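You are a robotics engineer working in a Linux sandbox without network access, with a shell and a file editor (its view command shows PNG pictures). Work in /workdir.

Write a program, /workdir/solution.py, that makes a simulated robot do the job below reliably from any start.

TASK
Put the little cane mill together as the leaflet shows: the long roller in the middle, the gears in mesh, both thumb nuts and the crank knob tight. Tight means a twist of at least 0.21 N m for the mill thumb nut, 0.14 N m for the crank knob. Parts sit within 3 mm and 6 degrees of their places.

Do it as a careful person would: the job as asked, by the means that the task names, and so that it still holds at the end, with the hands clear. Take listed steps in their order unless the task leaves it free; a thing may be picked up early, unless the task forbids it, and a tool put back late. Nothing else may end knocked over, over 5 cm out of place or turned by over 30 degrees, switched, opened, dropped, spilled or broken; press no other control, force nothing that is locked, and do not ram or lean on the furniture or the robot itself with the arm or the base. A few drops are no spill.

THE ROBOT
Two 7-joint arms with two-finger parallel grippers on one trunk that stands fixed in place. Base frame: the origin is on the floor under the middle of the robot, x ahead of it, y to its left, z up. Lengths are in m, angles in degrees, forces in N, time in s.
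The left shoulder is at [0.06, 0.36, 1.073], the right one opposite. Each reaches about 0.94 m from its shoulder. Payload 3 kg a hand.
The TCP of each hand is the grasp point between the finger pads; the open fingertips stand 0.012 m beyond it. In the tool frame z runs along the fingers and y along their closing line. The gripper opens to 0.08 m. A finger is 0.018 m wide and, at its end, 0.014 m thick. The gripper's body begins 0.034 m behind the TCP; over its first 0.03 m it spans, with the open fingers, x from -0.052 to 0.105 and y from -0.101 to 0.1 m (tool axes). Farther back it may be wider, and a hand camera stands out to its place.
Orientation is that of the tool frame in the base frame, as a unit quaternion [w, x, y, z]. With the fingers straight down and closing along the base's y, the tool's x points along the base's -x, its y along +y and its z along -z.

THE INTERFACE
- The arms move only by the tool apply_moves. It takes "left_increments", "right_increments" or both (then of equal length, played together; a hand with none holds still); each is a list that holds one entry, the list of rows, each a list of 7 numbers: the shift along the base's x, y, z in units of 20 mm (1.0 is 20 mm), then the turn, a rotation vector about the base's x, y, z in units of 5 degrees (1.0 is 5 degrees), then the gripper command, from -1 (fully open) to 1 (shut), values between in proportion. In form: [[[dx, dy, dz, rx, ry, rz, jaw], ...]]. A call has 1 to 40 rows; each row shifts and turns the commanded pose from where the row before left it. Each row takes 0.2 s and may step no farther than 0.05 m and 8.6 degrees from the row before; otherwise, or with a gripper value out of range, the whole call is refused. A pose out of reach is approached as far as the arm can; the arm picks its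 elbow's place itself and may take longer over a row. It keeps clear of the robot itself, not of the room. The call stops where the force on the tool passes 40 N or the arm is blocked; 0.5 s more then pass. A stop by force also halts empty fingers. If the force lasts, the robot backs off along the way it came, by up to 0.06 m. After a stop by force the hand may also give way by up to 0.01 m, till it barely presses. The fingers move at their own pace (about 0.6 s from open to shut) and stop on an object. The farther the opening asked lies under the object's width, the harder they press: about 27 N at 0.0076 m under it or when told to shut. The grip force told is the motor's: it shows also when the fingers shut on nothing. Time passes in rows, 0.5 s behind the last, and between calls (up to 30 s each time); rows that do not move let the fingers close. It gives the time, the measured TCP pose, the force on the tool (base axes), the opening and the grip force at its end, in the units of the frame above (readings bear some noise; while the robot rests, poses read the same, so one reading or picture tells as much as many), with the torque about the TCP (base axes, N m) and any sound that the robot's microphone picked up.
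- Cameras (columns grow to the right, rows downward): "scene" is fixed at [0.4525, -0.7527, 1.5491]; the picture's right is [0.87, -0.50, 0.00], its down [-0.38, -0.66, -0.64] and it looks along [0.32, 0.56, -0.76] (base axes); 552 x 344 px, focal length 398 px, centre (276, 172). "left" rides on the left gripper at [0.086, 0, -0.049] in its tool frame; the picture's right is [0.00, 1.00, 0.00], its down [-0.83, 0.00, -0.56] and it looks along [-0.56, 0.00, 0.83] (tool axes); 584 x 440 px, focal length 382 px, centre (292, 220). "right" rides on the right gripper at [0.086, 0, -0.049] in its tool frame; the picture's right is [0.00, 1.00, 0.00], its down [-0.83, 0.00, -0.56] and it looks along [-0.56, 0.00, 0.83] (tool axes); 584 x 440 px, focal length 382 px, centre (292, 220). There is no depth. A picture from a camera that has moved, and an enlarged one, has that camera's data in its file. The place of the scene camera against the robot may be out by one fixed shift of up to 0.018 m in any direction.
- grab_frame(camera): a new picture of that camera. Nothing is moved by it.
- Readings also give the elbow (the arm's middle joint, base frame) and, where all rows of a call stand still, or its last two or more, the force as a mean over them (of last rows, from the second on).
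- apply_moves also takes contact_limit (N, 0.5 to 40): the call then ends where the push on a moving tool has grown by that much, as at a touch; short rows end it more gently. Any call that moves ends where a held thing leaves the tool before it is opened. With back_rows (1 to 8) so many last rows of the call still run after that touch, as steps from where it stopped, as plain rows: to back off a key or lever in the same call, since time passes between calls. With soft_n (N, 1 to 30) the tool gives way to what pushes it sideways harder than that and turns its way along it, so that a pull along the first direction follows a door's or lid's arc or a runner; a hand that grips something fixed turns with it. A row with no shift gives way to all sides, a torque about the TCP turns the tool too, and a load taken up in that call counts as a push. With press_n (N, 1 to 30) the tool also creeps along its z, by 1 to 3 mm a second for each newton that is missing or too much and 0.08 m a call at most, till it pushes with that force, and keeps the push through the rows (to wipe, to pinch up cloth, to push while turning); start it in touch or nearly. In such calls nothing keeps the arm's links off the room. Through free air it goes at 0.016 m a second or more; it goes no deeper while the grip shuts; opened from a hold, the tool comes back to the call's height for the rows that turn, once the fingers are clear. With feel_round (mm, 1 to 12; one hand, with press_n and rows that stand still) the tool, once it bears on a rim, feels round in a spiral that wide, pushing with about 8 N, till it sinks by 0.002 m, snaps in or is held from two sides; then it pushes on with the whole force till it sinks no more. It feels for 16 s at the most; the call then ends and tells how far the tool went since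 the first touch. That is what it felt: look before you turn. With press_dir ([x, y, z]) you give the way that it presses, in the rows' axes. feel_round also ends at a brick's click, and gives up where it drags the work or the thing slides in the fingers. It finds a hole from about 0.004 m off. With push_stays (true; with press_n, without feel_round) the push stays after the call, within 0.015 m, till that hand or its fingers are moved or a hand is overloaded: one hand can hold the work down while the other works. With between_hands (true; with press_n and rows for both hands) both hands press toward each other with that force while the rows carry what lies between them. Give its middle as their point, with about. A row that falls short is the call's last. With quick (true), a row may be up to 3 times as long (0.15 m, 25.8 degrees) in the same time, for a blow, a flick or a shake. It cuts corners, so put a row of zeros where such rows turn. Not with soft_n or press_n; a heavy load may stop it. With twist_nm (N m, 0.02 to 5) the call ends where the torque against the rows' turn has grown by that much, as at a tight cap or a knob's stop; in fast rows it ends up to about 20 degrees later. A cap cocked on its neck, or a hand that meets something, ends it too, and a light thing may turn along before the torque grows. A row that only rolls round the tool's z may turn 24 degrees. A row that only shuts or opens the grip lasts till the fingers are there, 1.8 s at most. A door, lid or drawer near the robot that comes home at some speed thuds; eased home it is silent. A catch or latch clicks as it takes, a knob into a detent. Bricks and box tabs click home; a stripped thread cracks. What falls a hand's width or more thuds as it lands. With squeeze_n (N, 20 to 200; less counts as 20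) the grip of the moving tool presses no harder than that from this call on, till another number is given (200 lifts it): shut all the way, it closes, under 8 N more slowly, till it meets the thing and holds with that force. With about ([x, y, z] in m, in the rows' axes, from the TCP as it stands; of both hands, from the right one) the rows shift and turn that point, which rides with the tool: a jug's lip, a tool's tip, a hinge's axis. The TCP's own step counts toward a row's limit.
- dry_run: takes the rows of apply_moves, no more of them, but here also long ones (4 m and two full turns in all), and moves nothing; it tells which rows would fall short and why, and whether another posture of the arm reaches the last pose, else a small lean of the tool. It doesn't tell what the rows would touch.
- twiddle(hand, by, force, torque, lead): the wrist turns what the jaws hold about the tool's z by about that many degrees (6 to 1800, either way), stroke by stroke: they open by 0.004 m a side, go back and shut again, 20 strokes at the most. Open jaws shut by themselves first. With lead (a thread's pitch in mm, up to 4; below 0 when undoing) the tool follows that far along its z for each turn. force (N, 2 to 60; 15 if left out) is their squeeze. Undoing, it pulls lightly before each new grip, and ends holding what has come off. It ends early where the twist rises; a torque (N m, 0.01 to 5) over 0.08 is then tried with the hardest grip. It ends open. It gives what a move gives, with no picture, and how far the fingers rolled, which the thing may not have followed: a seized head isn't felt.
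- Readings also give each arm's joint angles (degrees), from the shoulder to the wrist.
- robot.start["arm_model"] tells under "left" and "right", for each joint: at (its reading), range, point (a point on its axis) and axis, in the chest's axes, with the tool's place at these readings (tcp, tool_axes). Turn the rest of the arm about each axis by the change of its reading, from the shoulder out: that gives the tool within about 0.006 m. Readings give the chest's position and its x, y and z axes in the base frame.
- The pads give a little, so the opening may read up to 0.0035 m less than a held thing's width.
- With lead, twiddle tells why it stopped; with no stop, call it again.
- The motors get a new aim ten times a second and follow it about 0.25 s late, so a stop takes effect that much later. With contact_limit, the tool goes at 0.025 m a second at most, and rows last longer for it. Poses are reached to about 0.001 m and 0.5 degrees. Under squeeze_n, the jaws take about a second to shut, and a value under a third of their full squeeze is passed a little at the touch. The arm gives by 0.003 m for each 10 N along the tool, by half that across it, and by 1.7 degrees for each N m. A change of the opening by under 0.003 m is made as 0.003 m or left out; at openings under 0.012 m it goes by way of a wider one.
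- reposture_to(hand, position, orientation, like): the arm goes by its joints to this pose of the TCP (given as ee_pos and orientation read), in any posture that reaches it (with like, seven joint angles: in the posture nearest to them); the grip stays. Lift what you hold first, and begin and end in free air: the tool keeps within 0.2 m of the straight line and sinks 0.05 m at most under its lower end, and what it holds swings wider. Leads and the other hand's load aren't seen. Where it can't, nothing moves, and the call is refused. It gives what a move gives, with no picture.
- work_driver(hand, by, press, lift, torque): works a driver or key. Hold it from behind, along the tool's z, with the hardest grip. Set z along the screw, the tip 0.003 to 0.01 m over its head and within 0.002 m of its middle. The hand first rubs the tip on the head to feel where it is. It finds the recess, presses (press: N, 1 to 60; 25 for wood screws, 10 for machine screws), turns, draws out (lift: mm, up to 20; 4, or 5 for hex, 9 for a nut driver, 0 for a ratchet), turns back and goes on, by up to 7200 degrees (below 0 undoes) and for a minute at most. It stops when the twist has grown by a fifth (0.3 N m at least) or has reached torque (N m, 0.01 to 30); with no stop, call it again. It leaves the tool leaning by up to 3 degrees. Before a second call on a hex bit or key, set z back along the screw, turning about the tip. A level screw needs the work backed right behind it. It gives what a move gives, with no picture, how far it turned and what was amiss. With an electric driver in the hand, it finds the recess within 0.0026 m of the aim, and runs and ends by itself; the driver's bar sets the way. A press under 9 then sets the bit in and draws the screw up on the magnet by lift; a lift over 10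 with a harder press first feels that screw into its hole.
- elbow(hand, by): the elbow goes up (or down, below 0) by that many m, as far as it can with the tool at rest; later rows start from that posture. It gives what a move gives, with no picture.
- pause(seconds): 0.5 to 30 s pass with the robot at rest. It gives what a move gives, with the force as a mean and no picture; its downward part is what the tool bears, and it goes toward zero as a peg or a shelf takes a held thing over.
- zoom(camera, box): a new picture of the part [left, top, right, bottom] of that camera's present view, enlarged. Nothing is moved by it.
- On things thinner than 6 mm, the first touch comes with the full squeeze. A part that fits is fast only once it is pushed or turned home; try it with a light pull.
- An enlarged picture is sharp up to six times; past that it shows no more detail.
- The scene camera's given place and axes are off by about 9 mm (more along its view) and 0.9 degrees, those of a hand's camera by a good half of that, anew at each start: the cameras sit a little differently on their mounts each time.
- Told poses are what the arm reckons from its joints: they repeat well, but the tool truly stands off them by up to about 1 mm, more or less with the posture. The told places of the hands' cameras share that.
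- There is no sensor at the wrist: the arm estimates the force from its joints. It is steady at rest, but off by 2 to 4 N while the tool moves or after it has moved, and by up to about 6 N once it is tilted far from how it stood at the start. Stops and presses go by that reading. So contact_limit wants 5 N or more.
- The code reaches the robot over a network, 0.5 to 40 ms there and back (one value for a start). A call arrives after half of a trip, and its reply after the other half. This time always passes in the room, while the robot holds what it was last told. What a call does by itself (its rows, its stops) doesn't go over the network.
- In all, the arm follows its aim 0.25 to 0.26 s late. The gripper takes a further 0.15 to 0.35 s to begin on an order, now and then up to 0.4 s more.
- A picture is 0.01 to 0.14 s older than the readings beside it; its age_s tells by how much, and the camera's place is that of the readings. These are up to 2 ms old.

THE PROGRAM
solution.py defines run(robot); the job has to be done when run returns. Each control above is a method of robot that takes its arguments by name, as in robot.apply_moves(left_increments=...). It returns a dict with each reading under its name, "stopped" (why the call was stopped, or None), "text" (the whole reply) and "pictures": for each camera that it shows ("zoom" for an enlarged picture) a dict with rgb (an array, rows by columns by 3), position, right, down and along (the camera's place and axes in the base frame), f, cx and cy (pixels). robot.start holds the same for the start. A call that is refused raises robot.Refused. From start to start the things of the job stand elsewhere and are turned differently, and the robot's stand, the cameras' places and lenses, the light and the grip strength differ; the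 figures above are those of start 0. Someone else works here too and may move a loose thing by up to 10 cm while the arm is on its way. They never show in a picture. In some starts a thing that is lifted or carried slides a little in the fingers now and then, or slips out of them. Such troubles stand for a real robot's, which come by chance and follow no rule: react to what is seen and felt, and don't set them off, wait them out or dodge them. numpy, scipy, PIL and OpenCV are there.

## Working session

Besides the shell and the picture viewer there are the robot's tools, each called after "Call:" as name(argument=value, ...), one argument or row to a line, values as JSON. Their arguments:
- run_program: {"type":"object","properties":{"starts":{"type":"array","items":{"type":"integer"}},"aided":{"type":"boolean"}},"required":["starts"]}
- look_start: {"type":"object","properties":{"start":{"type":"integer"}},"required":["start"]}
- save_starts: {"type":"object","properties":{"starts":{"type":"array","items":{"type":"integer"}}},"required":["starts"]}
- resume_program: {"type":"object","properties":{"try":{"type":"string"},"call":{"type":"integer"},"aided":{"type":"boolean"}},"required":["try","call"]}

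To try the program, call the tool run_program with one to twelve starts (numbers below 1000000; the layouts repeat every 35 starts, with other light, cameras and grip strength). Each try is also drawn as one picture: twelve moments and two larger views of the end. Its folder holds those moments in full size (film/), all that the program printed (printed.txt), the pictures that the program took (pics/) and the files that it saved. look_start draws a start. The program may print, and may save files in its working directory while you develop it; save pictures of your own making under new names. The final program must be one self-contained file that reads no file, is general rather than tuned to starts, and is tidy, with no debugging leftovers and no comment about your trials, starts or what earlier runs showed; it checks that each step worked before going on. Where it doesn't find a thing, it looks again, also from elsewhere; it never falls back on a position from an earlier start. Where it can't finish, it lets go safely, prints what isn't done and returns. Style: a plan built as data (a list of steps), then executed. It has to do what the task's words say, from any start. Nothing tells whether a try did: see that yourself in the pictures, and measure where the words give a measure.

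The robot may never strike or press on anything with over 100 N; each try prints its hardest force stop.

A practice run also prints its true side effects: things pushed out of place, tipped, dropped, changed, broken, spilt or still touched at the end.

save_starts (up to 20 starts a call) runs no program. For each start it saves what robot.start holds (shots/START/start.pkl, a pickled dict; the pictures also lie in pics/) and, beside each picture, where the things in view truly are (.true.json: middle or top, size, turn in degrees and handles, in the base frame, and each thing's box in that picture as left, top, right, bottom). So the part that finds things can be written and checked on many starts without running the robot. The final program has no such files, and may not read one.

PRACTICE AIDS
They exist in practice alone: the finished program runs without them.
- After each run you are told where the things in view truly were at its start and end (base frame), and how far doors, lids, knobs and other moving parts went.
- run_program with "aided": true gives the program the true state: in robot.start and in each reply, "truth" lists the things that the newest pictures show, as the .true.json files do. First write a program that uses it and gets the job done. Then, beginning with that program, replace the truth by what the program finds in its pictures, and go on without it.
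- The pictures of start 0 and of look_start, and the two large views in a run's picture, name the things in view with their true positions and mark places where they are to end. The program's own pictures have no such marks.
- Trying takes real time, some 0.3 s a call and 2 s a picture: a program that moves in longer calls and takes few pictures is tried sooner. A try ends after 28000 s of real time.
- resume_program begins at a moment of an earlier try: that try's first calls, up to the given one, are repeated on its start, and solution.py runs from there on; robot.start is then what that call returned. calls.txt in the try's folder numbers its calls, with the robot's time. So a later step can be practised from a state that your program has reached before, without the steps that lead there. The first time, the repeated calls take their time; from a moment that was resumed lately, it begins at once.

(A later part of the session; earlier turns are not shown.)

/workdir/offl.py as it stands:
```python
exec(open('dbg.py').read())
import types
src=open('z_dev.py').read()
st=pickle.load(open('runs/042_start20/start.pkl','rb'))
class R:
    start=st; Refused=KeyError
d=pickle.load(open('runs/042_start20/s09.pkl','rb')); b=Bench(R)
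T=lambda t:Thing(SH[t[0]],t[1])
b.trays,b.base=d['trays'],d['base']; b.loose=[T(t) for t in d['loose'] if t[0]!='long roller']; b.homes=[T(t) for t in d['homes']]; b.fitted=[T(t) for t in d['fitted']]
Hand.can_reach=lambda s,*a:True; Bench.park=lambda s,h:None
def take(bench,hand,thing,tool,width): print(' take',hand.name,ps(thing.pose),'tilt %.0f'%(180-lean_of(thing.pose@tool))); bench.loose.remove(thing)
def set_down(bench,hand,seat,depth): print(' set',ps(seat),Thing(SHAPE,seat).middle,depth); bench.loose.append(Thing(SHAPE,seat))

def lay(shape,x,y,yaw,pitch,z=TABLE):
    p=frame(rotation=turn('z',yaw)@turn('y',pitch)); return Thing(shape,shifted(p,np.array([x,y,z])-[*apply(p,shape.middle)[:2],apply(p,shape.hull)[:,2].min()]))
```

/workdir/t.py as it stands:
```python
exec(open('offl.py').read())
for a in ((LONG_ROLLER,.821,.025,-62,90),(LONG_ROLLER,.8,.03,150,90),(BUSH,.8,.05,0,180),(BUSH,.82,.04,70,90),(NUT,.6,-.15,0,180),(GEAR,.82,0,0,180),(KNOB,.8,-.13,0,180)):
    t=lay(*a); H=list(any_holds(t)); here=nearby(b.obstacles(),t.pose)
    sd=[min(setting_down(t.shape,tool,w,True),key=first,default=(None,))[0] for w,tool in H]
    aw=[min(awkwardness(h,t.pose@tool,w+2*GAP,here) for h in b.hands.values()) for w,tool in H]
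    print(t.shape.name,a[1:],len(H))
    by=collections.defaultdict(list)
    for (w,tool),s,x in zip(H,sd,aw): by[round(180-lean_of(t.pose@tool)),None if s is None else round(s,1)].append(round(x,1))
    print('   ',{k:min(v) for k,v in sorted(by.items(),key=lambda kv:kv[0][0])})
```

```bash
cd /workdir && cat src/d_hand.py src/e_bench.py
```

```text
# ---------------------------------------------------------------- the hands

FINGERS_DOWN = np.diag([-1.0, 1.0, -1.0])
WIDEST = 0.08
HAND_BOXES = np.array([
    ((-24, -102, -100), (24, 102, -34)), ((70, -16, -85), (109, 16, -45)), ((20, -8, -100), (80, 8, -66)),
    ((-53, -17, -90), (-20, 17, -42)), ((-45, -45, -210), (45, 45, -98))]) * MM
WRIST_REACH = 0.703
WRIST_MIDDLE = -45  # the middle of the last joint's range


def tool_axes(yaw, tilt=0.0):
    """Fingers down; at yaw 0 the camera is on the robot's side, and tilt swings the tips away from it."""
    return turn('z', yaw) @ turn('y', -tilt) @ FINGERS_DOWN


def finger_boxes(width):
    half = width / 2 / MM
    one = [((-9, half, -6), (9, half + 14, 12)), ((-10.5, half, -34), (10.5, half + 26, -6))]
    other = [((low[0], -high[1], low[2]), (high[0], -low[1], high[2])) for low, high in one]
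    return np.array(one + other) * MM


def corners(boxes):
    return np.array([corner for box in boxes for corner in itertools.product(*box.T)])


def clearance(tool, width, points):
    """The least distance from the hand at this pose to the points; without a width, its fingers don't count."""
    local = apply(inverse(tool), points)
    local = local[np.abs(local).max(1) < 0.25][:, None]
    boxes = HAND_BOXES if width is None else np.vstack([HAND_BOXES, finger_boxes(width)])
    outside = np.maximum(boxes[:, 0] - local, local - boxes[:, 1])
    distance = np.linalg.norm(np.maximum(outside, 0), axis=2) + np.minimum(outside.max(2), 0)
    return float(distance.min(initial=0.1))


class Slip(Trouble):
    """A part has left the fingers."""

    def __init__(self, thing):
        super().__init__(f'the {thing.shape.name} slipped out of the fingers')
        self.place = thing.middle


class Hand:
    """One arm with its gripper and its camera."""

    def __init__(self, robot, name):
        self.robot, self.name = robot, name
        self.side = 1 if name == 'left' else -1
        self.shoulder = np.array(robot.start['chest position']) + robot.start['arm_model'][name]['point'][0]
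        self.strength = 20.0
        self.read(robot.start)
        self.aim, self.opening = self.pose, WIDEST
        self.mount = np.eye(4)
        self.lens = inverse(self.pose) @ View(robot.start['pictures'][name]).told
        self.sensor = View(robot.start['pictures'][name])
        self.held, self.held_width = None, 0.0

    def read(self, reply):
        w, *xyz = reply[self.name + '_orientation']
        self.pose = frame(reply[self.name + '_ee_pos'], Rotation.from_quat([*xyz, w]).as_matrix())
        self.force = np.array(reply[self.name + '_ft_force'])
        self.torque = np.array(reply[self.name + '_ft_torque'])
        self.width = reply[self.name + '_width']
        self.strength = max(self.strength, reply[self.name + '_finger_force'])

    @property
    def position(self):
        return self.pose[:3, 3]

    @property
    def load(self):
        """The held part where it is now."""
        return Thing(self.held.shape, self.pose @ self.held.pose)

    @property
    def blockers(self):
        return [Thing(Shape('fingers', [ring(1, 0)], boxes=finger_boxes(self.width) / MM), self.pose)]

    @property
    def bulk(self):
        """Points all over the hand and its load, in the tool's frame."""
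        own = Shape('hand', [ring(1, 0)], boxes=np.vstack([HAND_BOXES[:-1], finger_boxes(self.width)]) / MM).hull
        return np.vstack([own, self.held.hull]) if self.held else own

    def stretch(self, tool):
        """How far the wrist would be from the shoulder."""
        axis = tool[:3, 2]
        span = tool[:3, 3] - 0.207 * axis - self.shoulder
        along = span @ axis
        return float(np.hypot(along, np.linalg.norm(span - along * axis) - 0.088))

    def swing_and_yaw(self, tool):
        """An orientation as a lean and then a yaw, the yaw counted within the last joint's range."""
        axis = np.cross(-UP, tool[:3, 2])
        swing = unit(axis) * np.arctan2(np.linalg.norm(axis), -tool[2, 2])
        yaw = yaw_of(Rotation.from_rotvec(-swing).as_matrix() @ tool[:3, :3] @ FINGERS_DOWN)
        middle = self.middle_yaw(tool)
        return turn('z', -yaw) @ swing, middle + wrap(yaw - middle)

    def middle_yaw(self, tool):
        span = tool[:3, 3] - 0.207 * tool[:3, 2] - self.shoulder
        return float(np.degrees(np.arctan2(span[1], span[0]))) + WRIST_MIDDLE * self.side

    def strain(self, tool):
        """0 for an easy pose, 1 or more for one beyond the arm's reach or the wrist's range."""
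        twist = abs(self.swing_and_yaw(tool)[1] - self.middle_yaw(tool))
        return max(0.0, 1 + (self.stretch(tool) - WRIST_REACH) / 0.04, 1 + (twist - 158) / 48)

    def stations(self, start, end, pace, spin):
        """Poses from start to end, a row apart, eased at both ends if the way is long."""
        (swing0, yaw0), (swing1, yaw1) = self.swing_and_yaw(start), self.swing_and_yaw(end)
        shift = end[:3, 3] - start[:3, 3]
        angle = np.hypot(np.degrees(np.linalg.norm(swing1 - swing0)), yaw1 - yaw0)
        rows = max(1, int(np.ceil(max(np.linalg.norm(shift) / pace, angle / spin))))
        weights = np.ones(rows) if rows < 2 or pace < 0.01 else np.r_[0.5, np.ones(rows - 1), 0.5]
        return [frame(start[:3, 3] + s * shift, turn('z', yaw0 + s * (yaw1 - yaw0))
                      @ Rotation.from_rotvec(swing0 + s * (swing1 - swing0)).as_matrix() @ FINGERS_DOWN)
                for s in np.cumsum(weights) / weights.sum()]

    def rows(self, poses):
        """The increments that lead through these poses, as an argument for the robot."""
        rows = [[*((b[:3, 3] - a[:3, 3]) / 0.02),
                 *(Rotation.from_matrix(b[:3, :3] @ a[:3, :3].T).as_rotvec(degrees=True) / 5),
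                 1 - 2 * self.opening / WIDEST] for a, b in zip([self.aim, *poses], poses)]
        return {self.name + '_increments': [np.array(rows).tolist()]}

    def can_reach(self, *waypoints):
        """Asks the robot whether the arm would get through these poses."""
        poses = [self.aim]
        for waypoint in waypoints:
            poses += self.stations(poses[-1], waypoint, 0.3, 45)
        return 'fall short' not in self.robot.dry_run(**self.rows(poses[1:]))['text']

    def play(self, poses, **options):
        """Sends the hand through these poses, one a row. Returns why it stopped, or None."""
        for begin in range(0, len(poses), 40):
            way = poses[begin:begin + 40]
            reply = self.robot.apply_moves(**self.rows(way), **options)
            self.aim = way[-1]
            self.take_note(reply)
            if reply['stopped']:
                return reply['stopped']
        return None

    def is_at(self, pose):
        off = inverse(pose) @ self.pose
        return np.linalg.norm(off[:3, 3]) < 0.015 and Rotation.from_matrix(off[:3, :3]).magnitude() < 0.06

    def take_note(self, reply):
        self.read(reply)
        if reply['stopped'] or not self.is_at(self.aim):
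            self.aim = self.pose
        if self.held and ('left the tool' in (reply['stopped'] or '') or self.width < self.held_width - 0.006):
            lost, self.held = self.load, None
            raise Slip(lost)

    def go(self, *waypoints, pace=0.04, spin=8.0, **options):
        poses = [self.aim]
        for waypoint in waypoints:
            if not np.allclose(poses[-1], waypoint, atol=1e-5):
                poses += self.stations(poses[-1], waypoint, pace, spin)
        return self.play(poses[1:], **options)

    def move(self, *waypoints, **options):
        """A move through free air, which has to arrive."""
        if self.go(*waypoints, **options) or not self.is_at(waypoints[-1]):
            raise Trouble(f'the {self.name} hand did not get where it was sent')

    def home_in(self, *waypoints, **options):
        """A move that also takes out what the arm sags or lags at its end."""
        self.move(*waypoints, **options)
        goal = waypoints[-1]
        for _ in range(2):
            if np.linalg.norm((goal[:3, 3] - self.position) * [1, 1, 0.5]) > 0.3 * MM:
                self.aim = self.pose
                self.play([goal])

    def rise(self, height, **options):
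        self.move(shifted(self.aim, height * UP), **options)

    def roll_to(self, yaw, spin=22, **options):
        """Turns the upright hand about its own axis, in the long rows that a pure roll may take."""
        angle = yaw - self.swing_and_yaw(self.aim)[1]
        shares = np.linspace(0, 1, 2 + int(abs(angle) / spin))[1:]
        return self.play([self.aim @ flat(0, 0, 0, -share * angle) for share in shares], **options)

    def twiddle(self, degrees, pitch):
        """Spins what is between the fingers down its thread, with a light grip. Returns whether it met a stop."""
        reply = self.robot.twiddle(hand=self.name, by=float(degrees), lead=pitch, force=4, torque=0.07)
        self.read(reply)
        self.aim, self.opening = self.pose, self.width
        wound = reply[self.name + '_joint angles'][-1] - WRIST_MIDDLE
        self.roll_to(self.swing_and_yaw(self.aim)[1] - 0.5 * self.side * wound)
        return 'twist' in (reply['stopped'] or '')

    def jaws(self, opening):
        self.opening = float(np.clip(opening, 0, WIDEST))
        self.play([self.aim])

    def hold(self, thing):
        """Takes note of the part on which the fingers have shut."""
        self.held, self.held_width = Thing(thing.shape, inverse(self.pose) @ thing.pose), self.width

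    def feel_round(self):
        """Presses the load down and feels in a spiral for the way in."""
        self.play([self.aim] * 3, press_n=10, press_dir=[0, 0, -1], feel_round=3)
        self.aim = self.pose

    def let_go(self, opening):
        """Takes the strain off the arm, so that it doesn't spring, and opens the fingers."""
        self.held = None
        if np.linalg.norm(self.position - self.aim[:3, 3]) > 0.5 * MM:
            self.play([self.pose])
        self.jaws(opening)

    def camera_at(self, tool):
        self.sensor.pose = tool @ self.lens @ self.mount
        return self.sensor

    def look(self, points=None, margin=0.004, most=5.0):
        """A picture, enlarged round the points if there are any."""
        box = None
        if points is not None:
            pixels, size = self.camera_at(self.pose).project(points), self.sensor.size
            border = margin * self.sensor.scale(points)
            low, high = np.clip(pixels.min(0) - border, 0, size), np.clip(pixels.max(0) + border, 0, size)
            half = size / 2 * max(((high - low) / size).max(), 1 / most)
            middle = np.clip((low + high) / 2, half, size - half)
            box = [int(round(v)) for v in (*(middle - half), *(middle + half))] if half[0] < 0.46 * size[0] else None
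        reply = self.robot.zoom(camera=self.name, box=box) if box else self.robot.grab_frame(camera=self.name)
        picture = dict(next(iter(reply['pictures'].values())), position=(self.pose @ self.lens)[:3, 3])
        return View(picture, self.mount, self.blockers)

    def facing(self, point, yaw, tilt, distance):
        """The tool pose that puts the point in the middle of the picture at that distance."""
        axes = tool_axes(yaw, tilt)
        return frame(point - axes @ apply(self.lens, distance * UP), axes)


# ---------------------------------------------------------------- the bench

TABLE, TRAY, TABLE_EDGE = 0.73, 0.734, 0.55
LEVELS = {BASE: TABLE, PLATE: TRAY + 0.008, SHORT_ROLLER: TRAY + 0.002, LONG_ROLLER: TRAY + 0.002}
STOCK = {'left': {GEAR: 3, BUSH: 6, SHORT_ROLLER: 2, LONG_ROLLER: 1},
         'right': {PLATE: 1, NUT: 2, KNOB: 1, SPACER: 2, CRANK: 1}}
ROLLERS = (SHORT_ROLLER, LONG_ROLLER)
CELL, GRID = 0.004, (300, 500)


def cells(points):
    """The cells of the table's grid in which the points lie."""
    return tuple(np.clip(((points[:, :2] + [0, 1]) / CELL).astype(int), 0, np.array(GRID) - 1).T)


class Relief:
    """How high things stand on the table, each widened by a margin."""

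    def __init__(self, points, margin):
        heights = np.full(GRID, TRAY + 0.02, np.float32)
        np.maximum.at(heights, cells(points), points[:, 2])
        size = 2 * round(margin / CELL) + 1
        self.heights = cv2.dilate(heights, cv2.getStructuringElement(cv2.MORPH_ELLIPSE, (size, size))) + margin

    def lift(self, points):
        """How far these points have to rise to pass over everything."""
        return float((self.heights[cells(points)] - points[:, 2]).max())


class Bench:
    """The two hands and what they know of the table: trays, loose parts and the mill so far."""

    def __init__(self, robot):
        self.robot = robot
        self.hands = {name: Hand(robot, name) for name in ('left', 'right')}
        self.trays = {}
        self.loose = []
        self.homes = []
        self.last_seen = np.array([0.75, 0, TRAY])
        self.base = None
        self.fitted = []
        self.setbacks = 0
        self.dice = np.random.default_rng(0)

    @property
    def mill(self):
        if self.base is None:
            return []
        return [Thing(BASE, self.base)] + [self.placed(part) for part in self.fitted]

    def obstacles(self, but=None):
        return np.vstack([[0, 0, 0], *[thing.hull for thing in self.mill + self.loose if thing is not but]])

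    def fitted_at(self, shapes, x):
        """The part of one of these shapes that was fitted last at that place along the row (mm)."""
        return [part for part in self.fitted if part.shape in shapes and abs(part.pose[0, 3] - x * MM) < 0.01][-1]

    def placed(self, part):
        """A fitted part where it stands on the table."""
        return Thing(part.shape, self.base @ part.pose)

    def correct(self, part, seen):
        """Notes where in its play, and how turned, a fitted part has been seen."""
        pose = inverse(self.base) @ seen.pose
        part.pose = flat(*pose[:2, 3], part.pose[2, 3], yaw_of(pose))

    def rest_of_mill(self, part=None):
        """The mill without this fitted part, or without the base."""
        return [thing for thing, own in zip(self.mill, [None, *self.fitted]) if own is not part]

    def whim(self):
        """A random cost that makes each new attempt at a step go about it a little differently."""
        return self.setbacks * self.dice.uniform(0, 0.6)

    def other(self, hand):
        return self.hands['right' if hand.name == 'left' else 'left']

    def travel(self, hand, goal, margin=0.014):
        """Takes the hand up, over all that is in the way, and down to the goal."""
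        if apart(self.other(hand).pose, goal) < 0.45:
            self.park(self.other(hand))
        relief, bulk = Relief(self.obstacles(), margin), hand.bulk
        start, end = hand.aim.copy(), goal.copy()
        lifts = [pose[2, 3] + relief.lift(apply(pose, bulk)) for pose in [start, *hand.stations(start, end, 0.01, 4)]]
        if max(lifts) < min(start[2, 3], end[2, 3]):
            return hand.home_in(goal)
        start[2, 3] = end[2, 3] = max(*lifts, start[2, 3], end[2, 3])
        hand.home_in(start, end, goal)

    def hover(self, hand, goal):
        """Takes the hand to the goal, or as far above it as is needed to keep well clear of everything."""
        self.travel(hand, shifted(goal, max(0.0, Relief(self.obstacles(), 0.02).lift(apply(goal, hand.bulk))) * UP))

    def park(self, hand):
        spot = frame((0.48, 0.46 * hand.side, 1.05), tool_axes(0))
        if apart(hand.pose, spot) > 0.02:
            above = hand.aim.copy()
            above[2, 3] = max(above[2, 3], 1.0)
            hand.move(above, spot)

    def view_of(self, hand, point, distance, yaw=0.0, tilt=-8.0):
        """Brings the camera to face the point, with the hand tilted as far as its reach asks."""
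        poses = [hand.facing(np.array(point), yaw, t, distance) for t in np.arange(tilt, 40, 6)]
        self.hover(hand, next((pose for pose in poses if hand.strain(pose) < 0.7), poses[-1]))
        return hand.look()

    def note_tray(self, hand, view):
        """Keeps the outline of the blue tray on this hand's side."""
        soft = cv2.blur(view.rgb, (5, 5))
        grey = soft[~has_hue(soft, (0, 360), 0.2)].mean(0)
        blue = has_hue(soft * grey.mean() / grey, BLUE, 0.23)
        mask = cv2.morphologyEx(blue.astype(np.uint8), cv2.MORPH_OPEN, np.ones((13, 13)))
        contours = cv2.findContours(mask, cv2.RETR_EXTERNAL, cv2.CHAIN_APPROX_SIMPLE)[0]
        if contours:
            outline = view.on_level(max(contours, key=cv2.contourArea)[:, 0] + 0.5, TRAY + 0.008)[:, :2]
            if not view.shows(np.insert(outline, 2, TRAY + 0.008, 1)).all():
                outline = np.vstack([outline, self.trays.get(hand.name, outline)])
            self.trays[hand.name] = cv2.convexHull(outline.astype(np.float32))[:, 0]

    def recognise(self, hand, view, shapes, closely):
        """The upright parts of these shapes in the view; closely, each is confirmed in an enlarged picture."""
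        found = []
        for shape in shapes:
            slack, span = (4, 4, 4, 0, 0, 10), (2, 2, 0, 0, 0, shape.period / 2 if shape.round_top else 0)
            for thing, _ in candidates(view, shape, LEVELS.get(shape, TRAY)):
                thing, share = settle(view, thing, slack, span)
                if share < 0.8 * CONVINCING or any(overlap(thing, other) for other in self.mill):
                    continue
                if closely and view.shows(thing.hull).mean() > 0.95:
                    thing, share = settle_alike(hand.look(thing.hull), thing, slack, span)
                    if share > CONVINCING:
                        found.append((share, thing))
                elif not closely:
                    found.append((share, thing))
        kept = []
        for _, thing in sorted(found, key=lambda pair: -pair[0]):
            if not any(overlap(thing, other) for other in kept):
                kept.append(thing)
        return kept

    def take_stock(self, hand, view, shapes):
        """Brings the list of loose parts up to date with what this view shows."""
        found = self.recognise(hand, view, shapes, closely=True)
        self.loose = found + [old for old in self.loose if not any(overlap(old, new) for new in found)
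                              and not (old.shape in shapes and view.clearly_shows(old.hull))]

    def known(self, shape):
        return [thing for thing in self.loose if thing.shape is shape]

    def misses(self, shape):
        """Whether a part of this shape is neither fitted nor known to lie somewhere."""
        return sum(thing.shape is shape for thing in self.loose + self.fitted) < {**STOCK['left'], **STOCK['right']}[shape]

    def lacking(self, hand):
        """The shapes of which this hand's tray should hold more than have been seen."""
        shapes = [shape for shape in STOCK[hand.name] if self.misses(shape)]
        return list({*shapes, *ROLLERS}) if set(shapes) & set(ROLLERS) else shapes

    def tray_view(self, hand, ahead=0.0, aside=0.0, distance=0.38):
        middle = np.array(cv2.minAreaRect(self.trays[hand.name])[0]) + (ahead, aside)
        view = self.view_of(hand, (*middle, TRAY), distance)
        self.note_tray(hand, view)
        return view

    def find_tray(self, hand):
        """Finds the hand's tray, and roughly what is on it."""
        for aside in (0.27, 0.45):
            if hand.name not in self.trays:
                self.note_tray(hand, self.view_of(hand, (0.75, aside * hand.side, TRAY), 0.42))
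        if hand.name not in self.trays:
            raise Trouble(f'there is no tray on the {hand.name}')
        seen = self.recognise(hand, self.tray_view(hand, 0.02), list(STOCK[hand.name]), closely=False)
        self.loose = [thing for thing in self.loose if thing.shape not in STOCK[hand.name]]
        self.loose += [t for t in seen if cv2.pointPolygonTest(self.trays[hand.name], t.pose[:2, 3], False) > 0]

    def survey(self, hand):
        """Finds all the parts on the hand's tray."""
        shapes = list(STOCK[hand.name])
        stations = ((0.02, 0, 0.38), (0.16, 0, 0.36), (0.16, -0.09, 0.34), (0.16, 0.09, 0.34), (0, 0.07, 0.33), (0, -0.07, 0.33))
        for station in stations:
            self.take_stock(hand, self.tray_view(hand, *station), shapes)
            shapes = self.lacking(hand)
            if not shapes:
                break
        self.homes += [Thing(thing.shape, thing.pose) for thing in self.loose if thing.shape in STOCK[hand.name]]

    def calibrate(self, hand):
        """Finds how the camera sits on the hand, from several views of the flat parts."""
        marks = [t for t in self.loose if t.shape in STOCK[hand.name] and t.shape in (GEAR, BUSH, NUT, PLATE)]
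        if len(marks) < 2:
            raise Trouble(f'too few parts on the {hand.name} tray')
        middle = np.mean([thing.top.mean(0) for thing in marks], 0)
        rolls = [frame(middle + 0.125 * UP, tool_axes(yaw)) for yaw in (0, 85, -85)]
        swings = [hand.facing(middle, 0, tilt, distance) for tilt, distance in ((-8, 0.33), (20, 0.2), (-18, 0.2))]
        views = []
        for pose in rolls + [pose for pose in swings if hand.strain(pose) < 0.9]:
            self.travel(hand, pose)
            views.append(hand.look())
            hand.mount, moved, error = adjust_mount(views, marks, len(rolls))
            for thing, better in zip(marks, moved):
                thing.pose = better.pose
        if error > 0.6:
            raise Trouble(f"the {hand.name} camera's views do not agree")

    def find_base(self, hand):
        """Searches between the trays for the base, with what has been built on it."""
        gap = np.mean([outline[:, 1].mean() for outline in self.trays.values()])
        around = (0.78, gap) if self.base is None else self.base[:2, 3]
        for ahead, aside in ((0, 0), (0.06, -0.1), (0.06, 0.1), (-0.1, 0)):
            view = self.view_of(hand, (around[0] + ahead, around[1] + aside, TABLE + 0.03), 0.36)
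            if self.spot_base(view):
                return
        raise Trouble('the base is not to be seen')

    def spot_base(self, view):
        before = self.base
        seeds = [thing.pose for shape in (BASE, BASE_OUTLINE) for thing, _ in candidates(view, shape, TABLE, most=3)]
        best = (0.8 * CONVINCING, None)
        for self.base in [pose @ flat(0, 0, 0, yaw) for pose in seeds + ([] if before is None else [before])
                          for yaw in ((0, 180) if self.fitted else (0,))]:
            share = self.refit(view, (4, 4, 0, 0, 0, 2))
            kept = before is not None and abs(wrap(yaw_of(self.base) - yaw_of(before))) < 90
            best = max(best, (share + 0.04 * kept, self.base), key=first)
        self.base = before if best[1] is None else best[1]
        return best[1] is not None

    def refit(self, view, span, spot=(0, 0, 30)):
        """Fits the whole mill to the view, so that it is truest at that spot of it (mm).

        Returns the share of its edges that were found.
        """
        pivot = self.base @ frame(np.array(spot) * MM)
        motion, share = fit(view, self.mill, pivot, (4, 4, 3, 0.6, 0.6, 2), span)
        self.base = upright(motion @ pivot) @ frame(-np.array(spot) * MM)
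        return share
```

```bash
cd /workdir && cat src/a_head.py src/b_shapes.py; cat go.sh mk.sh
```

```text
"""Assembles the little cane mill as its leaflet shows.

Every part is found with a hand camera by fitting its edges, is measured again in the
fingers, and is set down relative to the mill as the same camera sees it.
Part dimensions are in mm; everything else is in m, degrees and N.
"""
import itertools
from dataclasses import dataclass, field

import cv2
import numpy as np
from scipy.optimize import least_squares
from scipy.spatial import cKDTree
from scipy.spatial.transform import Rotation

MM = 0.001
UP = np.array([0.0, 0.0, 1.0])


class Trouble(Exception):
    """A step did not work out."""


# ---------------------------------------------------------------- poses

def turn(axis, degrees):
    """Rotation matrix about 'x', 'y' or 'z'."""
    return Rotation.from_euler(axis, degrees, degrees=True).as_matrix()


def frame(position=(0, 0, 0), rotation=np.eye(3)):
    pose = np.eye(4)
    pose[:3, :3], pose[:3, 3] = rotation, position
    return pose


def flat(x, y, z, yaw=0.0):
    return frame((x, y, z), turn('z', yaw))


def shifted(pose, shift):
    return frame(pose[:3, 3] + shift, pose[:3, :3])


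def inverse(pose):
    return frame(-pose[:3, :3].T @ pose[:3, 3], pose[:3, :3].T)


def apply(pose, points):
    return np.asarray(points) @ pose[:3, :3].T + pose[:3, 3]


def yaw_of(pose):
    return float(np.degrees(np.arctan2(pose[1, 0], pose[0, 0])))


def upright(pose):
    return flat(*pose[:3, 3], yaw_of(pose))


def lean_of(pose):
    """Angle between a part's axis and the vertical."""
    return float(np.degrees(np.arccos(np.clip(pose[2, 2], -1, 1))))


def heading(degrees):
    return np.array([np.cos(np.radians(degrees)), np.sin(np.radians(degrees)), 0.0])


def wrap(angle, period=360.0):
    return (angle + period / 2) % period - period / 2


def unit(vectors):
    return vectors / np.maximum(np.linalg.norm(vectors, axis=-1, keepdims=True), 1e-12)


def first(row):
    return row[0]


def apart(a, b):
    """Horizontal distance of two poses."""
    return float(np.linalg.norm(a[:2, 3] - b[:2, 3]))


# ---------------------------------------------------------------- the parts

def ring(radius, z, x=0.0):
    """Points and tangents along a level circle."""
    angles = np.linspace(0, 2 * np.pi, int(np.clip(5 * radius, 20, 72)), endpoint=False)
    out = np.stack([np.cos(angles), np.sin(angles), 0 * angles], 1)
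    return np.hstack([(radius * out + [x, 0, z]) * MM, np.cross(UP, out)])


def line(start, end, spacing=2.0):
    """Points and tangents along a straight edge."""
    start, end = np.array(start, float), np.array(end, float)
    count = max(2, int(np.linalg.norm(end - start) / spacing))
    points = start + (np.arange(count)[:, None] + 0.5) / count * (end - start)
    return np.hstack([points * MM, np.tile(unit(end - start), (count, 1))])


def loop(corners, z, spacing=2.0):
    return np.vstack([line((*a, z), (*b, z), spacing) for a, b in zip(corners, corners[1:] + corners[:1])])


def oblong(half_x, half_y, z, spacing=2.0):
    return loop([(half_x, half_y), (-half_x, half_y), (-half_x, -half_y), (half_x, -half_y)], z, spacing)


def square_end(low, high):
    """Edges of a roller's square with its chamfered end."""
    corners = list(itertools.product((-1, 1), repeat=2))
    return [oblong(4.9, 4.9, high, 0.7), oblong(3.4, 3.4, high + 2.5, 0.7),
            *[line((4.9 * i, 4.9 * j, low), (4.9 * i, 4.9 * j, high), 1.0) for i, j in corners]]


def teeth(z):
    flank = [(16.3, -2.95), (21.0, -2.2), (24.2, -1.1), (24.2, 1.1), (21.0, 2.2), (16.3, 2.95)]
    return loop([tuple(turn('z', 30 * k)[:2, :2] @ p) for k in range(12) for p in flank], z)


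@dataclass(eq=False)
class Shape:
    """A rigid part, with its origin under its axis.

    top: the level edges by which it is searched for; more: its other edges; under: those of its underside;
    drums: (x, radius, low, high); boxes: (low corner, high corner);
    period: the turn about its axis after which it looks the same (0 if round); lookalikes: turns at which it nearly does;
    hue: range of its top's hue in degrees (None for bare steel), sampled at the points in skin;
    rests: the ways in which it can lie, each as a pitch and, before that, a roll about its axis.
    """
    name: str
    top: list
    more: list = field(default_factory=list)
    under: list = field(default_factory=list)
    drums: list = field(default_factory=list)
    boxes: list = field(default_factory=list)
    period: float = 0
    lookalikes: tuple = (0,)
    hue: tuple = None
    skin: np.ndarray = None
    rests: tuple = ((0, 0), (90, 0), (180, 0))

    def __post_init__(self):
        self.top = np.vstack(self.top)
        self.height = self.top[0, 2]
        self.edges = np.vstack([self.top, *self.more])
        self.drums = np.reshape(self.drums, (-1, 4)) * MM
        self.boxes = np.reshape(self.boxes, (-1, 2, 3)) * MM
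        hull = [ring(r / MM, z / MM, x / MM)[::2, :3] for x, r, low, high in self.drums
                for z in np.linspace(low, high, 2 + int((high - low) / 0.008))]
        for low, high in self.boxes:
            grid = [np.linspace(a, b, 2 + int((b - a) / 0.008)) for a, b in zip(low, high)]
            hull.append(np.array(list(itertools.product(*grid))))
        self.hull = np.vstack(hull)
        self.middle = (self.hull.min(0) + self.hull.max(0)) / 2
        self.radius = np.linalg.norm(self.top[:, :2], axis=1).max()
        self.round_top = np.abs((self.top[:, :3] * self.top[:, 3:]).sum(1)).max() < 1e-6

    def outline(self, eye):
        """All edges, with the drums' sides as they show from the eye (in the part's frame)."""
        found = [self.edges, *(self.under if eye[2] < self.middle[2] else [])]
        for x, radius, low, high in self.drums:
            distance = np.hypot(eye[0] - x, eye[1])
            if distance > 1.5 * radius:
                for side in (-1, 1):
                    angle = np.arctan2(eye[1], eye[0] - x) + side * np.arccos(radius / distance)
                    foot = np.array([x + radius * np.cos(angle), radius * np.sin(angle), 0])
                    found.append(line((foot + low * UP) / MM, (foot + high * UP) / MM, 1.5))
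        return np.vstack(found)

    def hides(self, points, eye, give=0.25 * MM):
        """Which points lie behind this part, seen from the eye (all in the part's frame)."""
        rays = eye - points
        rays = np.where(np.abs(rays) < 1e-9, 1e-9, rays)
        hidden = np.zeros(len(points), bool)
        for x, radius, low, high in self.drums:
            ends = np.sort((np.array([[low + give], [high - give]]) - points[:, 2]) / rays[:, 2], axis=0)
            first, last = np.maximum(ends[0], 0), np.minimum(ends[1], 1)
            start = points[:, :2] - [x, 0]
            nearest = np.clip(-(start * rays[:, :2]).sum(1) / (rays[:, :2] ** 2).sum(1), first, last)
            miss = np.linalg.norm(start + nearest[:, None] * rays[:, :2], axis=1)
            hidden |= (first < last) & (miss < radius - give)
        for low, high in self.boxes:
            a, b = (low + give - points) / rays, (high - give - points) / rays
            hidden |= np.maximum(np.minimum(a, b).max(1), 0) < np.minimum(np.maximum(a, b).min(1), 1)
        return hidden


GREEN, BRASS, RED, WOOD, BLUE = (95, 175), (28, 72), (-25, 15), (10, 48), (190, 240)
PITCH, STUD = 42, 100
HOLES = (-PITCH, 0, PITCH)
BORES = [(10.6, x) for x in HOLES] + [(5.95, -STUD), (5.95, STUD)]

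BASE = Shape(
    'base', [oblong(66, 18, 30), *[ring(10.55, 30, x) for x in HOLES]],
    [oblong(119.4, 54.4, 17.6, 8), *[ring(3, 138, x) for x in (-STUD, STUD)]],
    drums=[(x, *size) for x in (-STUD, STUD) for size in ((5, 18, 118.5), (3.7, 119, 136))],
    boxes=[((-119.5, -54.5, 0), (119.5, 54.5, 17.5)), ((-66, -18, 18), (66, 18, 29.5)),
           ((-82, -55, 18), (82, -51, 24)), ((-82, 51, 18), (82, 55, 24))],
    period=180, hue=GREEN, skin=oblong(60, 14, 30, 8))
BASE_OUTLINE = Shape(
    'base', [oblong(119.4, 54.4, 17.6)], boxes=BASE.boxes / MM, period=180, hue=GREEN, skin=oblong(110, 45, 18, 12))
BUSH = Shape(
    'bush', [ring(12.5, 18), ring(8.25, 18)], [ring(13, 17.5), ring(13, 10), ring(7.25, 17)],
    [ring(9.4, 0), ring(7.5, 0)],
    drums=[(0, 13, 10, 17.2), (0, 9.8, 0.3, 10)], hue=BRASS, skin=ring(10.4, 18))
ROLLER_EDGES = [ring(20, 84.1), ring(7, 85), ring(7, 103.5), ring(20, 16)]
ROLLER_UNDERSIDE = [ring(19.2, 15.4), ring(7, 15.4), ring(5.7, 0.3)]
ROLLER_DRUMS = [(0, 20, 15.7, 84.2), (0, 19.4, 84.2, 85), (0, 7, 85, 103.5), (0, 7, 1, 15)]
SHORT_ROLLER = Shape(
    'short roller', [ring(19.2, 85)], ROLLER_EDGES + square_end(105, 120.2), ROLLER_UNDERSIDE,
    drums=ROLLER_DRUMS, boxes=[((-4.9, -4.9, 104), (4.9, 4.9, 120.2)), ((-3.5, -3.5, 120), (3.5, 3.5, 122.7))],
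    period=90, rests=((0, 0), (90, 0)))
LONG_ROLLER = Shape(
    'long roller', [ring(19.2, 85)], ROLLER_EDGES + square_end(105, 132.2) + [ring(2, 147.6)], ROLLER_UNDERSIDE,
    drums=ROLLER_DRUMS + [(0, 2.8, 135, 147.3)],
    boxes=[((-4.9, -4.9, 104), (4.9, 4.9, 132.2)), ((-3.5, -3.5, 132), (3.5, 3.5, 134.7))],
    period=90, rests=((0, 0), (90, 0)))
SPACER = Shape(
    'spacer', [ring(9.6, 92), ring(6.2, 92)], [ring(10, 91.6), ring(5.3, 91.1), ring(10, 0.4), ring(6.2, 0)],
    drums=[(0, 10, 0.4, 91.3)], rests=((0, 0), (90, 0)))
PLATE = Shape(
    'top plate', [oblong(115.7, 19.7, 10, 3), *[ring(radius, 10, x) for radius, x in BORES]],
    [oblong(115.9, 19.9, 0.2, 6)],
    boxes=[((-116, -20, 0.3), (116, 20, 9.5))], period=180, hue=GREEN, skin=oblong(110, 16, 10, 8),
    rests=((0, 0), (90, 90)))
NUT = Shape(
    'thumb nut', [ring(14.62, 14), ring(5.17, 14)], [ring(4.2, 13.1)], [ring(14.62, 2.5), ring(9, 0), ring(4.7, 0)],
    drums=[(0, 14.9, 3.2, 13.3), (0, 9, 0.1, 3.2)], hue=BRASS, skin=ring(10, 14))
GEAR = Shape(
    'gear', [teeth(14), oblong(5.15, 5.15, 14, 1)],
    boxes=[((-17, -17, 0), (17, 17, 13.5)), ((-24, -9, 0), (24, 9, 13.5)), ((-9, -24, 0), (9, 24, 13.5))],
    period=90, lookalikes=(0, 30, -30), rests=((0, 0), (90, 15)))
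CRANK = Shape(
    'crank', [ring(11.7, 15), oblong(5.15, 5.15, 15, 1), *[line((13, y, 15), (66, y, 15)) for y in (-7.3, 7.3)]],
    [ring(8.5, 64.2, 74), ring(11.7, 0), oblong(5.15, 5.15, 0, 1), *[line((13, y, 7.3), (80, y, 7.3), 3) for y in (-7.9, 7.9)]],
    drums=[(0, 12, 0.3, 14.7), (74, 10.25, 25, 53)], boxes=[((11, -8, 7.3), (82.5, 8, 14.7)), ((68, -6, 15), (80, 6, 64))],
    period=360, hue=WOOD, skin=np.vstack([ring(4, z, 74) for z in (30, 50)]),
    rests=((0, 0), *itertools.product((55, 75, 95), (90, -90))))
KNOB = Shape(
    'crank knob', [ring(11, 17)], [ring(13.6, 14), ring(13.6, 0)], [ring(3.3, 0)],
    drums=[(0, 13.6, 0, 14), (0, 11.6, 14, 16)], hue=RED, skin=ring(7, 17))


@dataclass(eq=False)
class Thing:
    shape: Shape
    pose: np.ndarray

    @property
    def hull(self):
        return apply(self.pose, self.shape.hull)

    @property
    def middle(self):
        return apply(self.pose, self.shape.middle)

    @property
    def top(self):
        return apply(self.pose, self.shape.top[:, :3])
# sh go.sh [run step] [until] : build dev solution; prints the call to resume from
if [ -n "$2" ]; then R="('$1',$2)"; python3 -c "
import pickle,glob;f=glob.glob('/workdir/runs/$1*')[0];print(f,'call',pickle.load(open(f+'/s%02d.pkl'%$2,'rb'))['n'])"; else R=None; fi
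touch extra.py; (cat extra.py; echo "def run(robot): dev_run(robot,$R,${3:-99},globals().get('then'))") > tmp/tail.py
sh mk.sh z_dev.py tmp/tail.py && python3 -c "import ast;ast.parse(open('solution.py').read())"
cat $(ls src/[a-y]*_*.py | LC_ALL=C sort) "$@" > solution.py
```

```bash
cd /workdir && sh mk.sh && cat dbg.py && time python3 t.py 2>&1 | cut -c1-700; cat src/f_tow.py
```

```text
import glob,pickle,time
exec(''.join(open(f).read() for f in sorted(glob.glob('/workdir/src/[a-y]*_*.py'))))
np.set_printoptions(precision=2,suppress=True,linewidth=150)
def mount(fix): return frame(fix[:3],Rotation.from_rotvec(fix[3:6]).as_matrix())
def ld(run,n):
    p=pickle.load(open(glob.glob(f'/workdir/runs/{run}*')[0]+f'/{n}.pkl','rb'))
    return View(p,mount(np.load('/workdir/fix'+p['hand'][0].upper()+'.npy')))
def over(v,things,others=(),sc=1,txt=None):
    im=cv2.resize(v.rgb,None,fx=sc,fy=sc,interpolation=cv2.INTER_CUBIC)
    if things:
      for u in v.project(v.visible(things,others)[:,:3])*sc: cv2.circle(im,(int(u[0]*16-8),int(u[1]*16-8)),12,(255,0,255),-1,cv2.LINE_AA,4)
    if txt: cv2.putText(im,txt,(3,16),0,.55,(255,255,0),2)
    return im
def sheet(ims,n=3,sc=1,out='/workdir/tmp/m.png'):
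    H=max(i.shape[0] for i in ims);W=max(i.shape[1] for i in ims)
    o=np.zeros((H*((len(ims)+n-1)//n),W*n,3),np.uint8)
    for k,i in enumerate(ims):o[k//n*H:k//n*H+i.shape[0],k%n*W:k%n*W+i.shape[1]]=i
    if sc!=1:o=cv2.resize(o,None,fx=sc,fy=sc,interpolation=cv2.INTER_AREA)
    cv2.imwrite(out,o[...,::-1])
def ps(p): return '[%.1f %.1f %.1f y%.1f l%.1f]'%(*(p[:3,3]*1e3),yaw_of(p),lean_of(p))
import json
from PIL import Image
def pic(path,mount=np.eye(4)):
    j=json.load(open(path.replace('.png','.json')));j['rgb']=np.array(Image.open(path).convert('RGB'));return j
def groups(v,t,G,others=(),win=None):
    """per edge group: n, share, median signed offset in mm (outward from projected axis)"""
    k=v.scale(t.hull)*MM
    for name,E in G:
        e=carried(t.pose,E);e=e[v.shows(e[:,:3])];e=e[v.unhidden(e[:,:3],[t,*others])]
        if len(e)<3: continue
        px,n,off,st=v.crossings(e,win or 1.2*k);o,w=pick_crossings(off,st,np.zeros(len(e)),.7*k)
        c=v.project(apply(t.pose,E[:,:3].mean(0)*[1,1,1] if np.ptp(E[:,2])<1e-6 else np.c_[0*E[:,:2],E[:,2]].mean(0)))
        sg=np.sign(((px-c)*n).sum(1));o=o*sg/k;ok=w>.2
        print('   %-14s n%3d found %.2f  off %s'%(name,len(e),ok.mean(),np.percentile(o[ok],[15,50,85]).round(2) if ok.any() else ''))
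import zlib,os,collections
SH={s.name:s for s in list(globals().values()) if isinstance(s,Shape) and s is not BASE_OUTLINE}
def records(pattern):
    for folder in sorted(glob.glob('/workdir/runs/'+pattern)):
        if not os.path.exists(folder+'/fits.pkl'): continue
        if os.path.exists(folder+'/crc.pkl'): crc=pickle.load(open(folder+'/crc.pkl','rb'))
        else:
            crc={zlib.crc32(np.array(Image.open(p).convert('RGB')).tobytes()):p for p in glob.glob(folder+'/pics/*.png')}; pickle.dump(crc,open(folder+'/crc.pkl','wb'))
        f=open(folder+'/fits.pkl','rb')
        while True:
            try: r=pickle.load(f)
            except Exception: break
            if r['crc'] in crc:
                r['path']=crc[r['crc']]; r['run']=os.path.basename(folder)
                r['things']=[Thing(SH[n],p) for n,p in r['things']]; r['others']=[Thing(SH[n],p) for n,p in r['others']]
                yield r
def view_of(r):
    v=View(pic(r['path'])); v.pose=r['pose']; v.blockers=[Thing(Shape('f',[ring(1,0)],boxes=b/MM),p) for b,p in r['blockers']]; return v
def refit_rec(r,v=None,move=np.eye(4)):
    return fit(v or view_of(r),[Thing(t.shape,move@t.pose) for t in r['things']],move@r['pivot'],r['slack'],r['span'],r['others'],r['grain'])
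long roller (0.821, 0.025, -62, 90) 21
    {(0, 6.0): 22.3, (6, 6.0): 21.9, (12, 6.0): 21.5, (18, 6.0): 21.2, (24, 6.0): 16.0, (24, 0.7): 23.0, (30, 0.7): 23.1, (30, 6.0): 21.4, (36, 0.0): 23.2}
long roller (0.8, 0.03, 150, 90) 21
    {(0, 6.0): 21.7, (6, 6.0): 21.2, (12, 6.0): 21.9, (18, 6.0): 21.7, (24, 6.0): 21.5, (24, 0.7): 21.5, (30, 0.7): 21.4, (30, 6.0): 24.0, (36, 0.0): 21.2}
bush (0.8, 0.05, 0, 180) 0
    {}
bush (0.82, 0.04, 70, 90) 22
    {(0, 6.0): 22.1, (6, 6.0): 22.1, (12, 6.0): 22.1, (18, 6.0): 22.0, (24, 6.0): 21.7, (24, 1.5): 22.1, (30, 6.0): 21.6, (36, 6.0): 21.4}
thumb nut (0.6, -0.15, 0, 180) 24
    {(0, None): 0.0}
gear (0.82, 0, 0, 180) 60
    {(0, None): 22.5, (6, None): 22.0, (12, None): 21.6}
crank knob (0.8, -0.13, 0, 180) 192
    {(0, None): 0.8, (6, None): 0.3, (12, None): 0.6, (18, None): 0.8, (24, None): 0.9}
# ---------------------------------------------------------------- drawing the base within reach

SWERVE = 4.6  # how far the base turns (rad) for each m that a stud is pulled sideways
FOOTPRINT = np.vstack([oblong(120, 55, 0, 12), oblong(16, 72, 0, 12)])[:, :2]


def towed(places, end, directions, step):
    """Base places (rows of x, y, yaw in rad) after the stud at that end is pulled one step."""
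    def along(yaws):
        return end * STUD * MM * np.stack([np.cos(yaws), np.sin(yaws)], -1)

    sideways = end * np.sin(directions - places[:, 2])
    yaws = places[:, 2] + SWERVE * step * sideways
    studs = places[:, :2] + along(places[:, 2]) + step * np.stack([np.cos(directions), np.sin(directions)], -1)
    return np.column_stack([studs - along(yaws), yaws])


class Towing:
    """Plans pulls on the studs that bring the base where both hands work on it with ease."""

    def __init__(self, bench):
        self.bench = bench
        taken = np.zeros(GRID, np.uint8)
        for outline in bench.trays.values():
            cv2.fillConvexPoly(taken, np.column_stack(cells(outline)[::-1]).astype(np.int32), 1)
        for thing in bench.loose:
            taken[cells(thing.hull)] = 1
        taken[:int((TABLE_EDGE - 0.012) / CELL)] = 1
        self.free = (cv2.distanceTransform(1 - taken, cv2.DIST_L2, 5) - cv2.distanceTransform(taken, cv2.DIST_L2, 5)) * CELL

    @staticmethod
    def spots(places, points):
        """Where these points of the base lie, for each place."""
        cos, sin = np.cos(places[:, 2:]), np.sin(places[:, 2:])
        return places[:, None, :2] + np.stack([cos * points[:, 0] - sin * points[:, 1],
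                                               sin * points[:, 0] + cos * points[:, 1]], -1)

    def room(self, places):
        spots = self.spots(places, FOOTPRINT)
        return self.free[cells(spots.reshape(-1, 2))].reshape(len(places), -1).min(1)

    def shortfall(self, places):
        """By how much the studs and the holes lie beyond easy reach."""
        def beyond(hand, offset, reach):
            spots = self.spots(places, np.array([[-offset, 0], [offset, 0]]) * MM)
            return np.linalg.norm(spots - self.bench.hands[hand].shoulder[:2], axis=2).max(1) - reach

        return np.maximum(beyond('right', STUD, 0.782), beyond('left', PITCH, 0.782))

    def first_pull(self):
        """The stud's end and the way to pull it, or None if pulling gains nothing."""
        base = self.bench.base
        places = np.array([[*base[:2, 3], np.radians(yaw_of(base))]])
        if self.shortfall(places)[0] < 0.004:
            return None
        least_room = min(0.012, self.room(places)[0] - 0.001)
        best, choice = self.shortfall(places)[0] - 0.004, None
        costs, firsts = np.zeros(1), None
        for _ in range(3):
            reached = []
            for end in (-1, 1):
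                source = np.repeat(np.arange(len(places)), 24)
                directions = np.tile(np.radians(np.arange(0, 360, 15)), len(places))
                now = places[source]
                studs = self.spots(now, np.array([[end * STUD * MM, 0]]))[:, 0]
                reach = np.min([np.linalg.norm(studs - hand.shoulder[:2], axis=1) for hand in self.bench.hands.values()], 0)
                alive = reach < 0.87
                fees = costs[source] + 0.003 + 0.2 * np.maximum(reach - 0.795, 0)
                rates = 0.03 + 0.1 * np.maximum(-end * np.cos(directions - now[:, 2]), 0)
                for length in np.arange(0.01, 0.205, 0.01):
                    now, source, directions, fees, rates = (v[alive] for v in (now, source, directions, fees, rates))
                    now = towed(towed(now, end, directions, 0.005), end, directions, 0.005)
                    alive = self.room(now) >= least_room if len(now) else np.zeros(0, bool)
                    pulls = firsts[source] if firsts is not None else np.column_stack(
                        [np.full(len(now), end), length * np.cos(directions), length * np.sin(directions)])
                    reached.append(np.column_stack([now, fees + rates * length, pulls])[alive])
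            reached = np.vstack(reached)
            if not len(reached):
                break
            totals = np.maximum(self.shortfall(reached[:, :3]), -0.008) + reached[:, 3] \
                + 0.5 * np.maximum(0.012 - self.room(reached[:, :3]), 0)
            reached, totals = reached[totals.argsort()], np.sort(totals)
            if totals[0] < best:
                best, choice = totals[0], (int(reached[0, 4]), np.array([*reached[0, 5:], 0]))
            distinct = np.sort(np.unique(np.round(reached[:, :3] / (0.02, 0.02, 0.2)), axis=0, return_index=True)[1])[:120]
            places, costs, firsts = reached[distinct, :3], reached[distinct, 3], reached[distinct, 4:]
        return choice


def pull_stud(bench, end, shift):
    """Takes a stud by its smooth part and slides the base along the table."""
    def stud():
        return apply(bench.base, np.array([end * STUD, 0, 112]) * MM)

    def askew(axes):
        """How much of the pull the pads would have to carry by friction alone."""
        return abs(unit(shift) @ axes[:, 0])

    def cost(option):
        hand, axes = option
        poses = [frame(stud() + share * shift, axes) for share in (0, 1)]
        tight = max(0.02 - clearance(pose, 0.04, loose) for pose in poses)
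        strain = max(hand.strain(pose) for pose in poses)
        return max(0.3 * strain, 20 * (strain - 0.9)) + 200 * max(tight, 0) + 2 * askew(axes) ** 2 + 3 * (1 + axes[2, 2])

    loose = np.vstack([thing.hull for thing in bench.loose])
    hand, axes = min(((hand, tool_axes(yaw, tilt)) for hand in bench.hands.values() if not hand.held
                      for yaw in range(-120, 121, 10) for tilt in (0, 12, 24)), key=cost)
    if askew(axes) > 0.6:
        shift = unit(shift) * min(np.linalg.norm(shift), 0.04)
    hand.jaws(0.045)
    bench.travel(hand, frame(stud() + 0.07 * UP, axes))
    before = stud()
    if bench.refit(hand.look(), (5, 5, 0, 0, 0, 3)) < CONVINCING or np.linalg.norm(stud() - before) > 0.012:
        return
    hand.move(frame(stud() + 0.05 * UP, axes))
    if not hand.go(frame(stud(), axes), pace=0.005, contact_limit=10):
        hand.jaws(0)
        if hand.width > 0.005:
            hand.go(shifted(hand.aim, shift * (1 + 0.003 / np.linalg.norm(shift))), pace=0.004, contact_limit=26)
    hand.let_go(0.035)
    hand.rise(0.06)


def draw_base_near(bench):
    for _ in range(9):
        bench.find_base(bench.hands['right'])
        pull = Towing(bench).first_pull()
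        if pull is None:
            return
        pull_stud(bench, *pull)
    raise Trouble('the base could not be drawn within reach')
real	0m3.400s
user	0m3.420s
sys	0m0.092s
```

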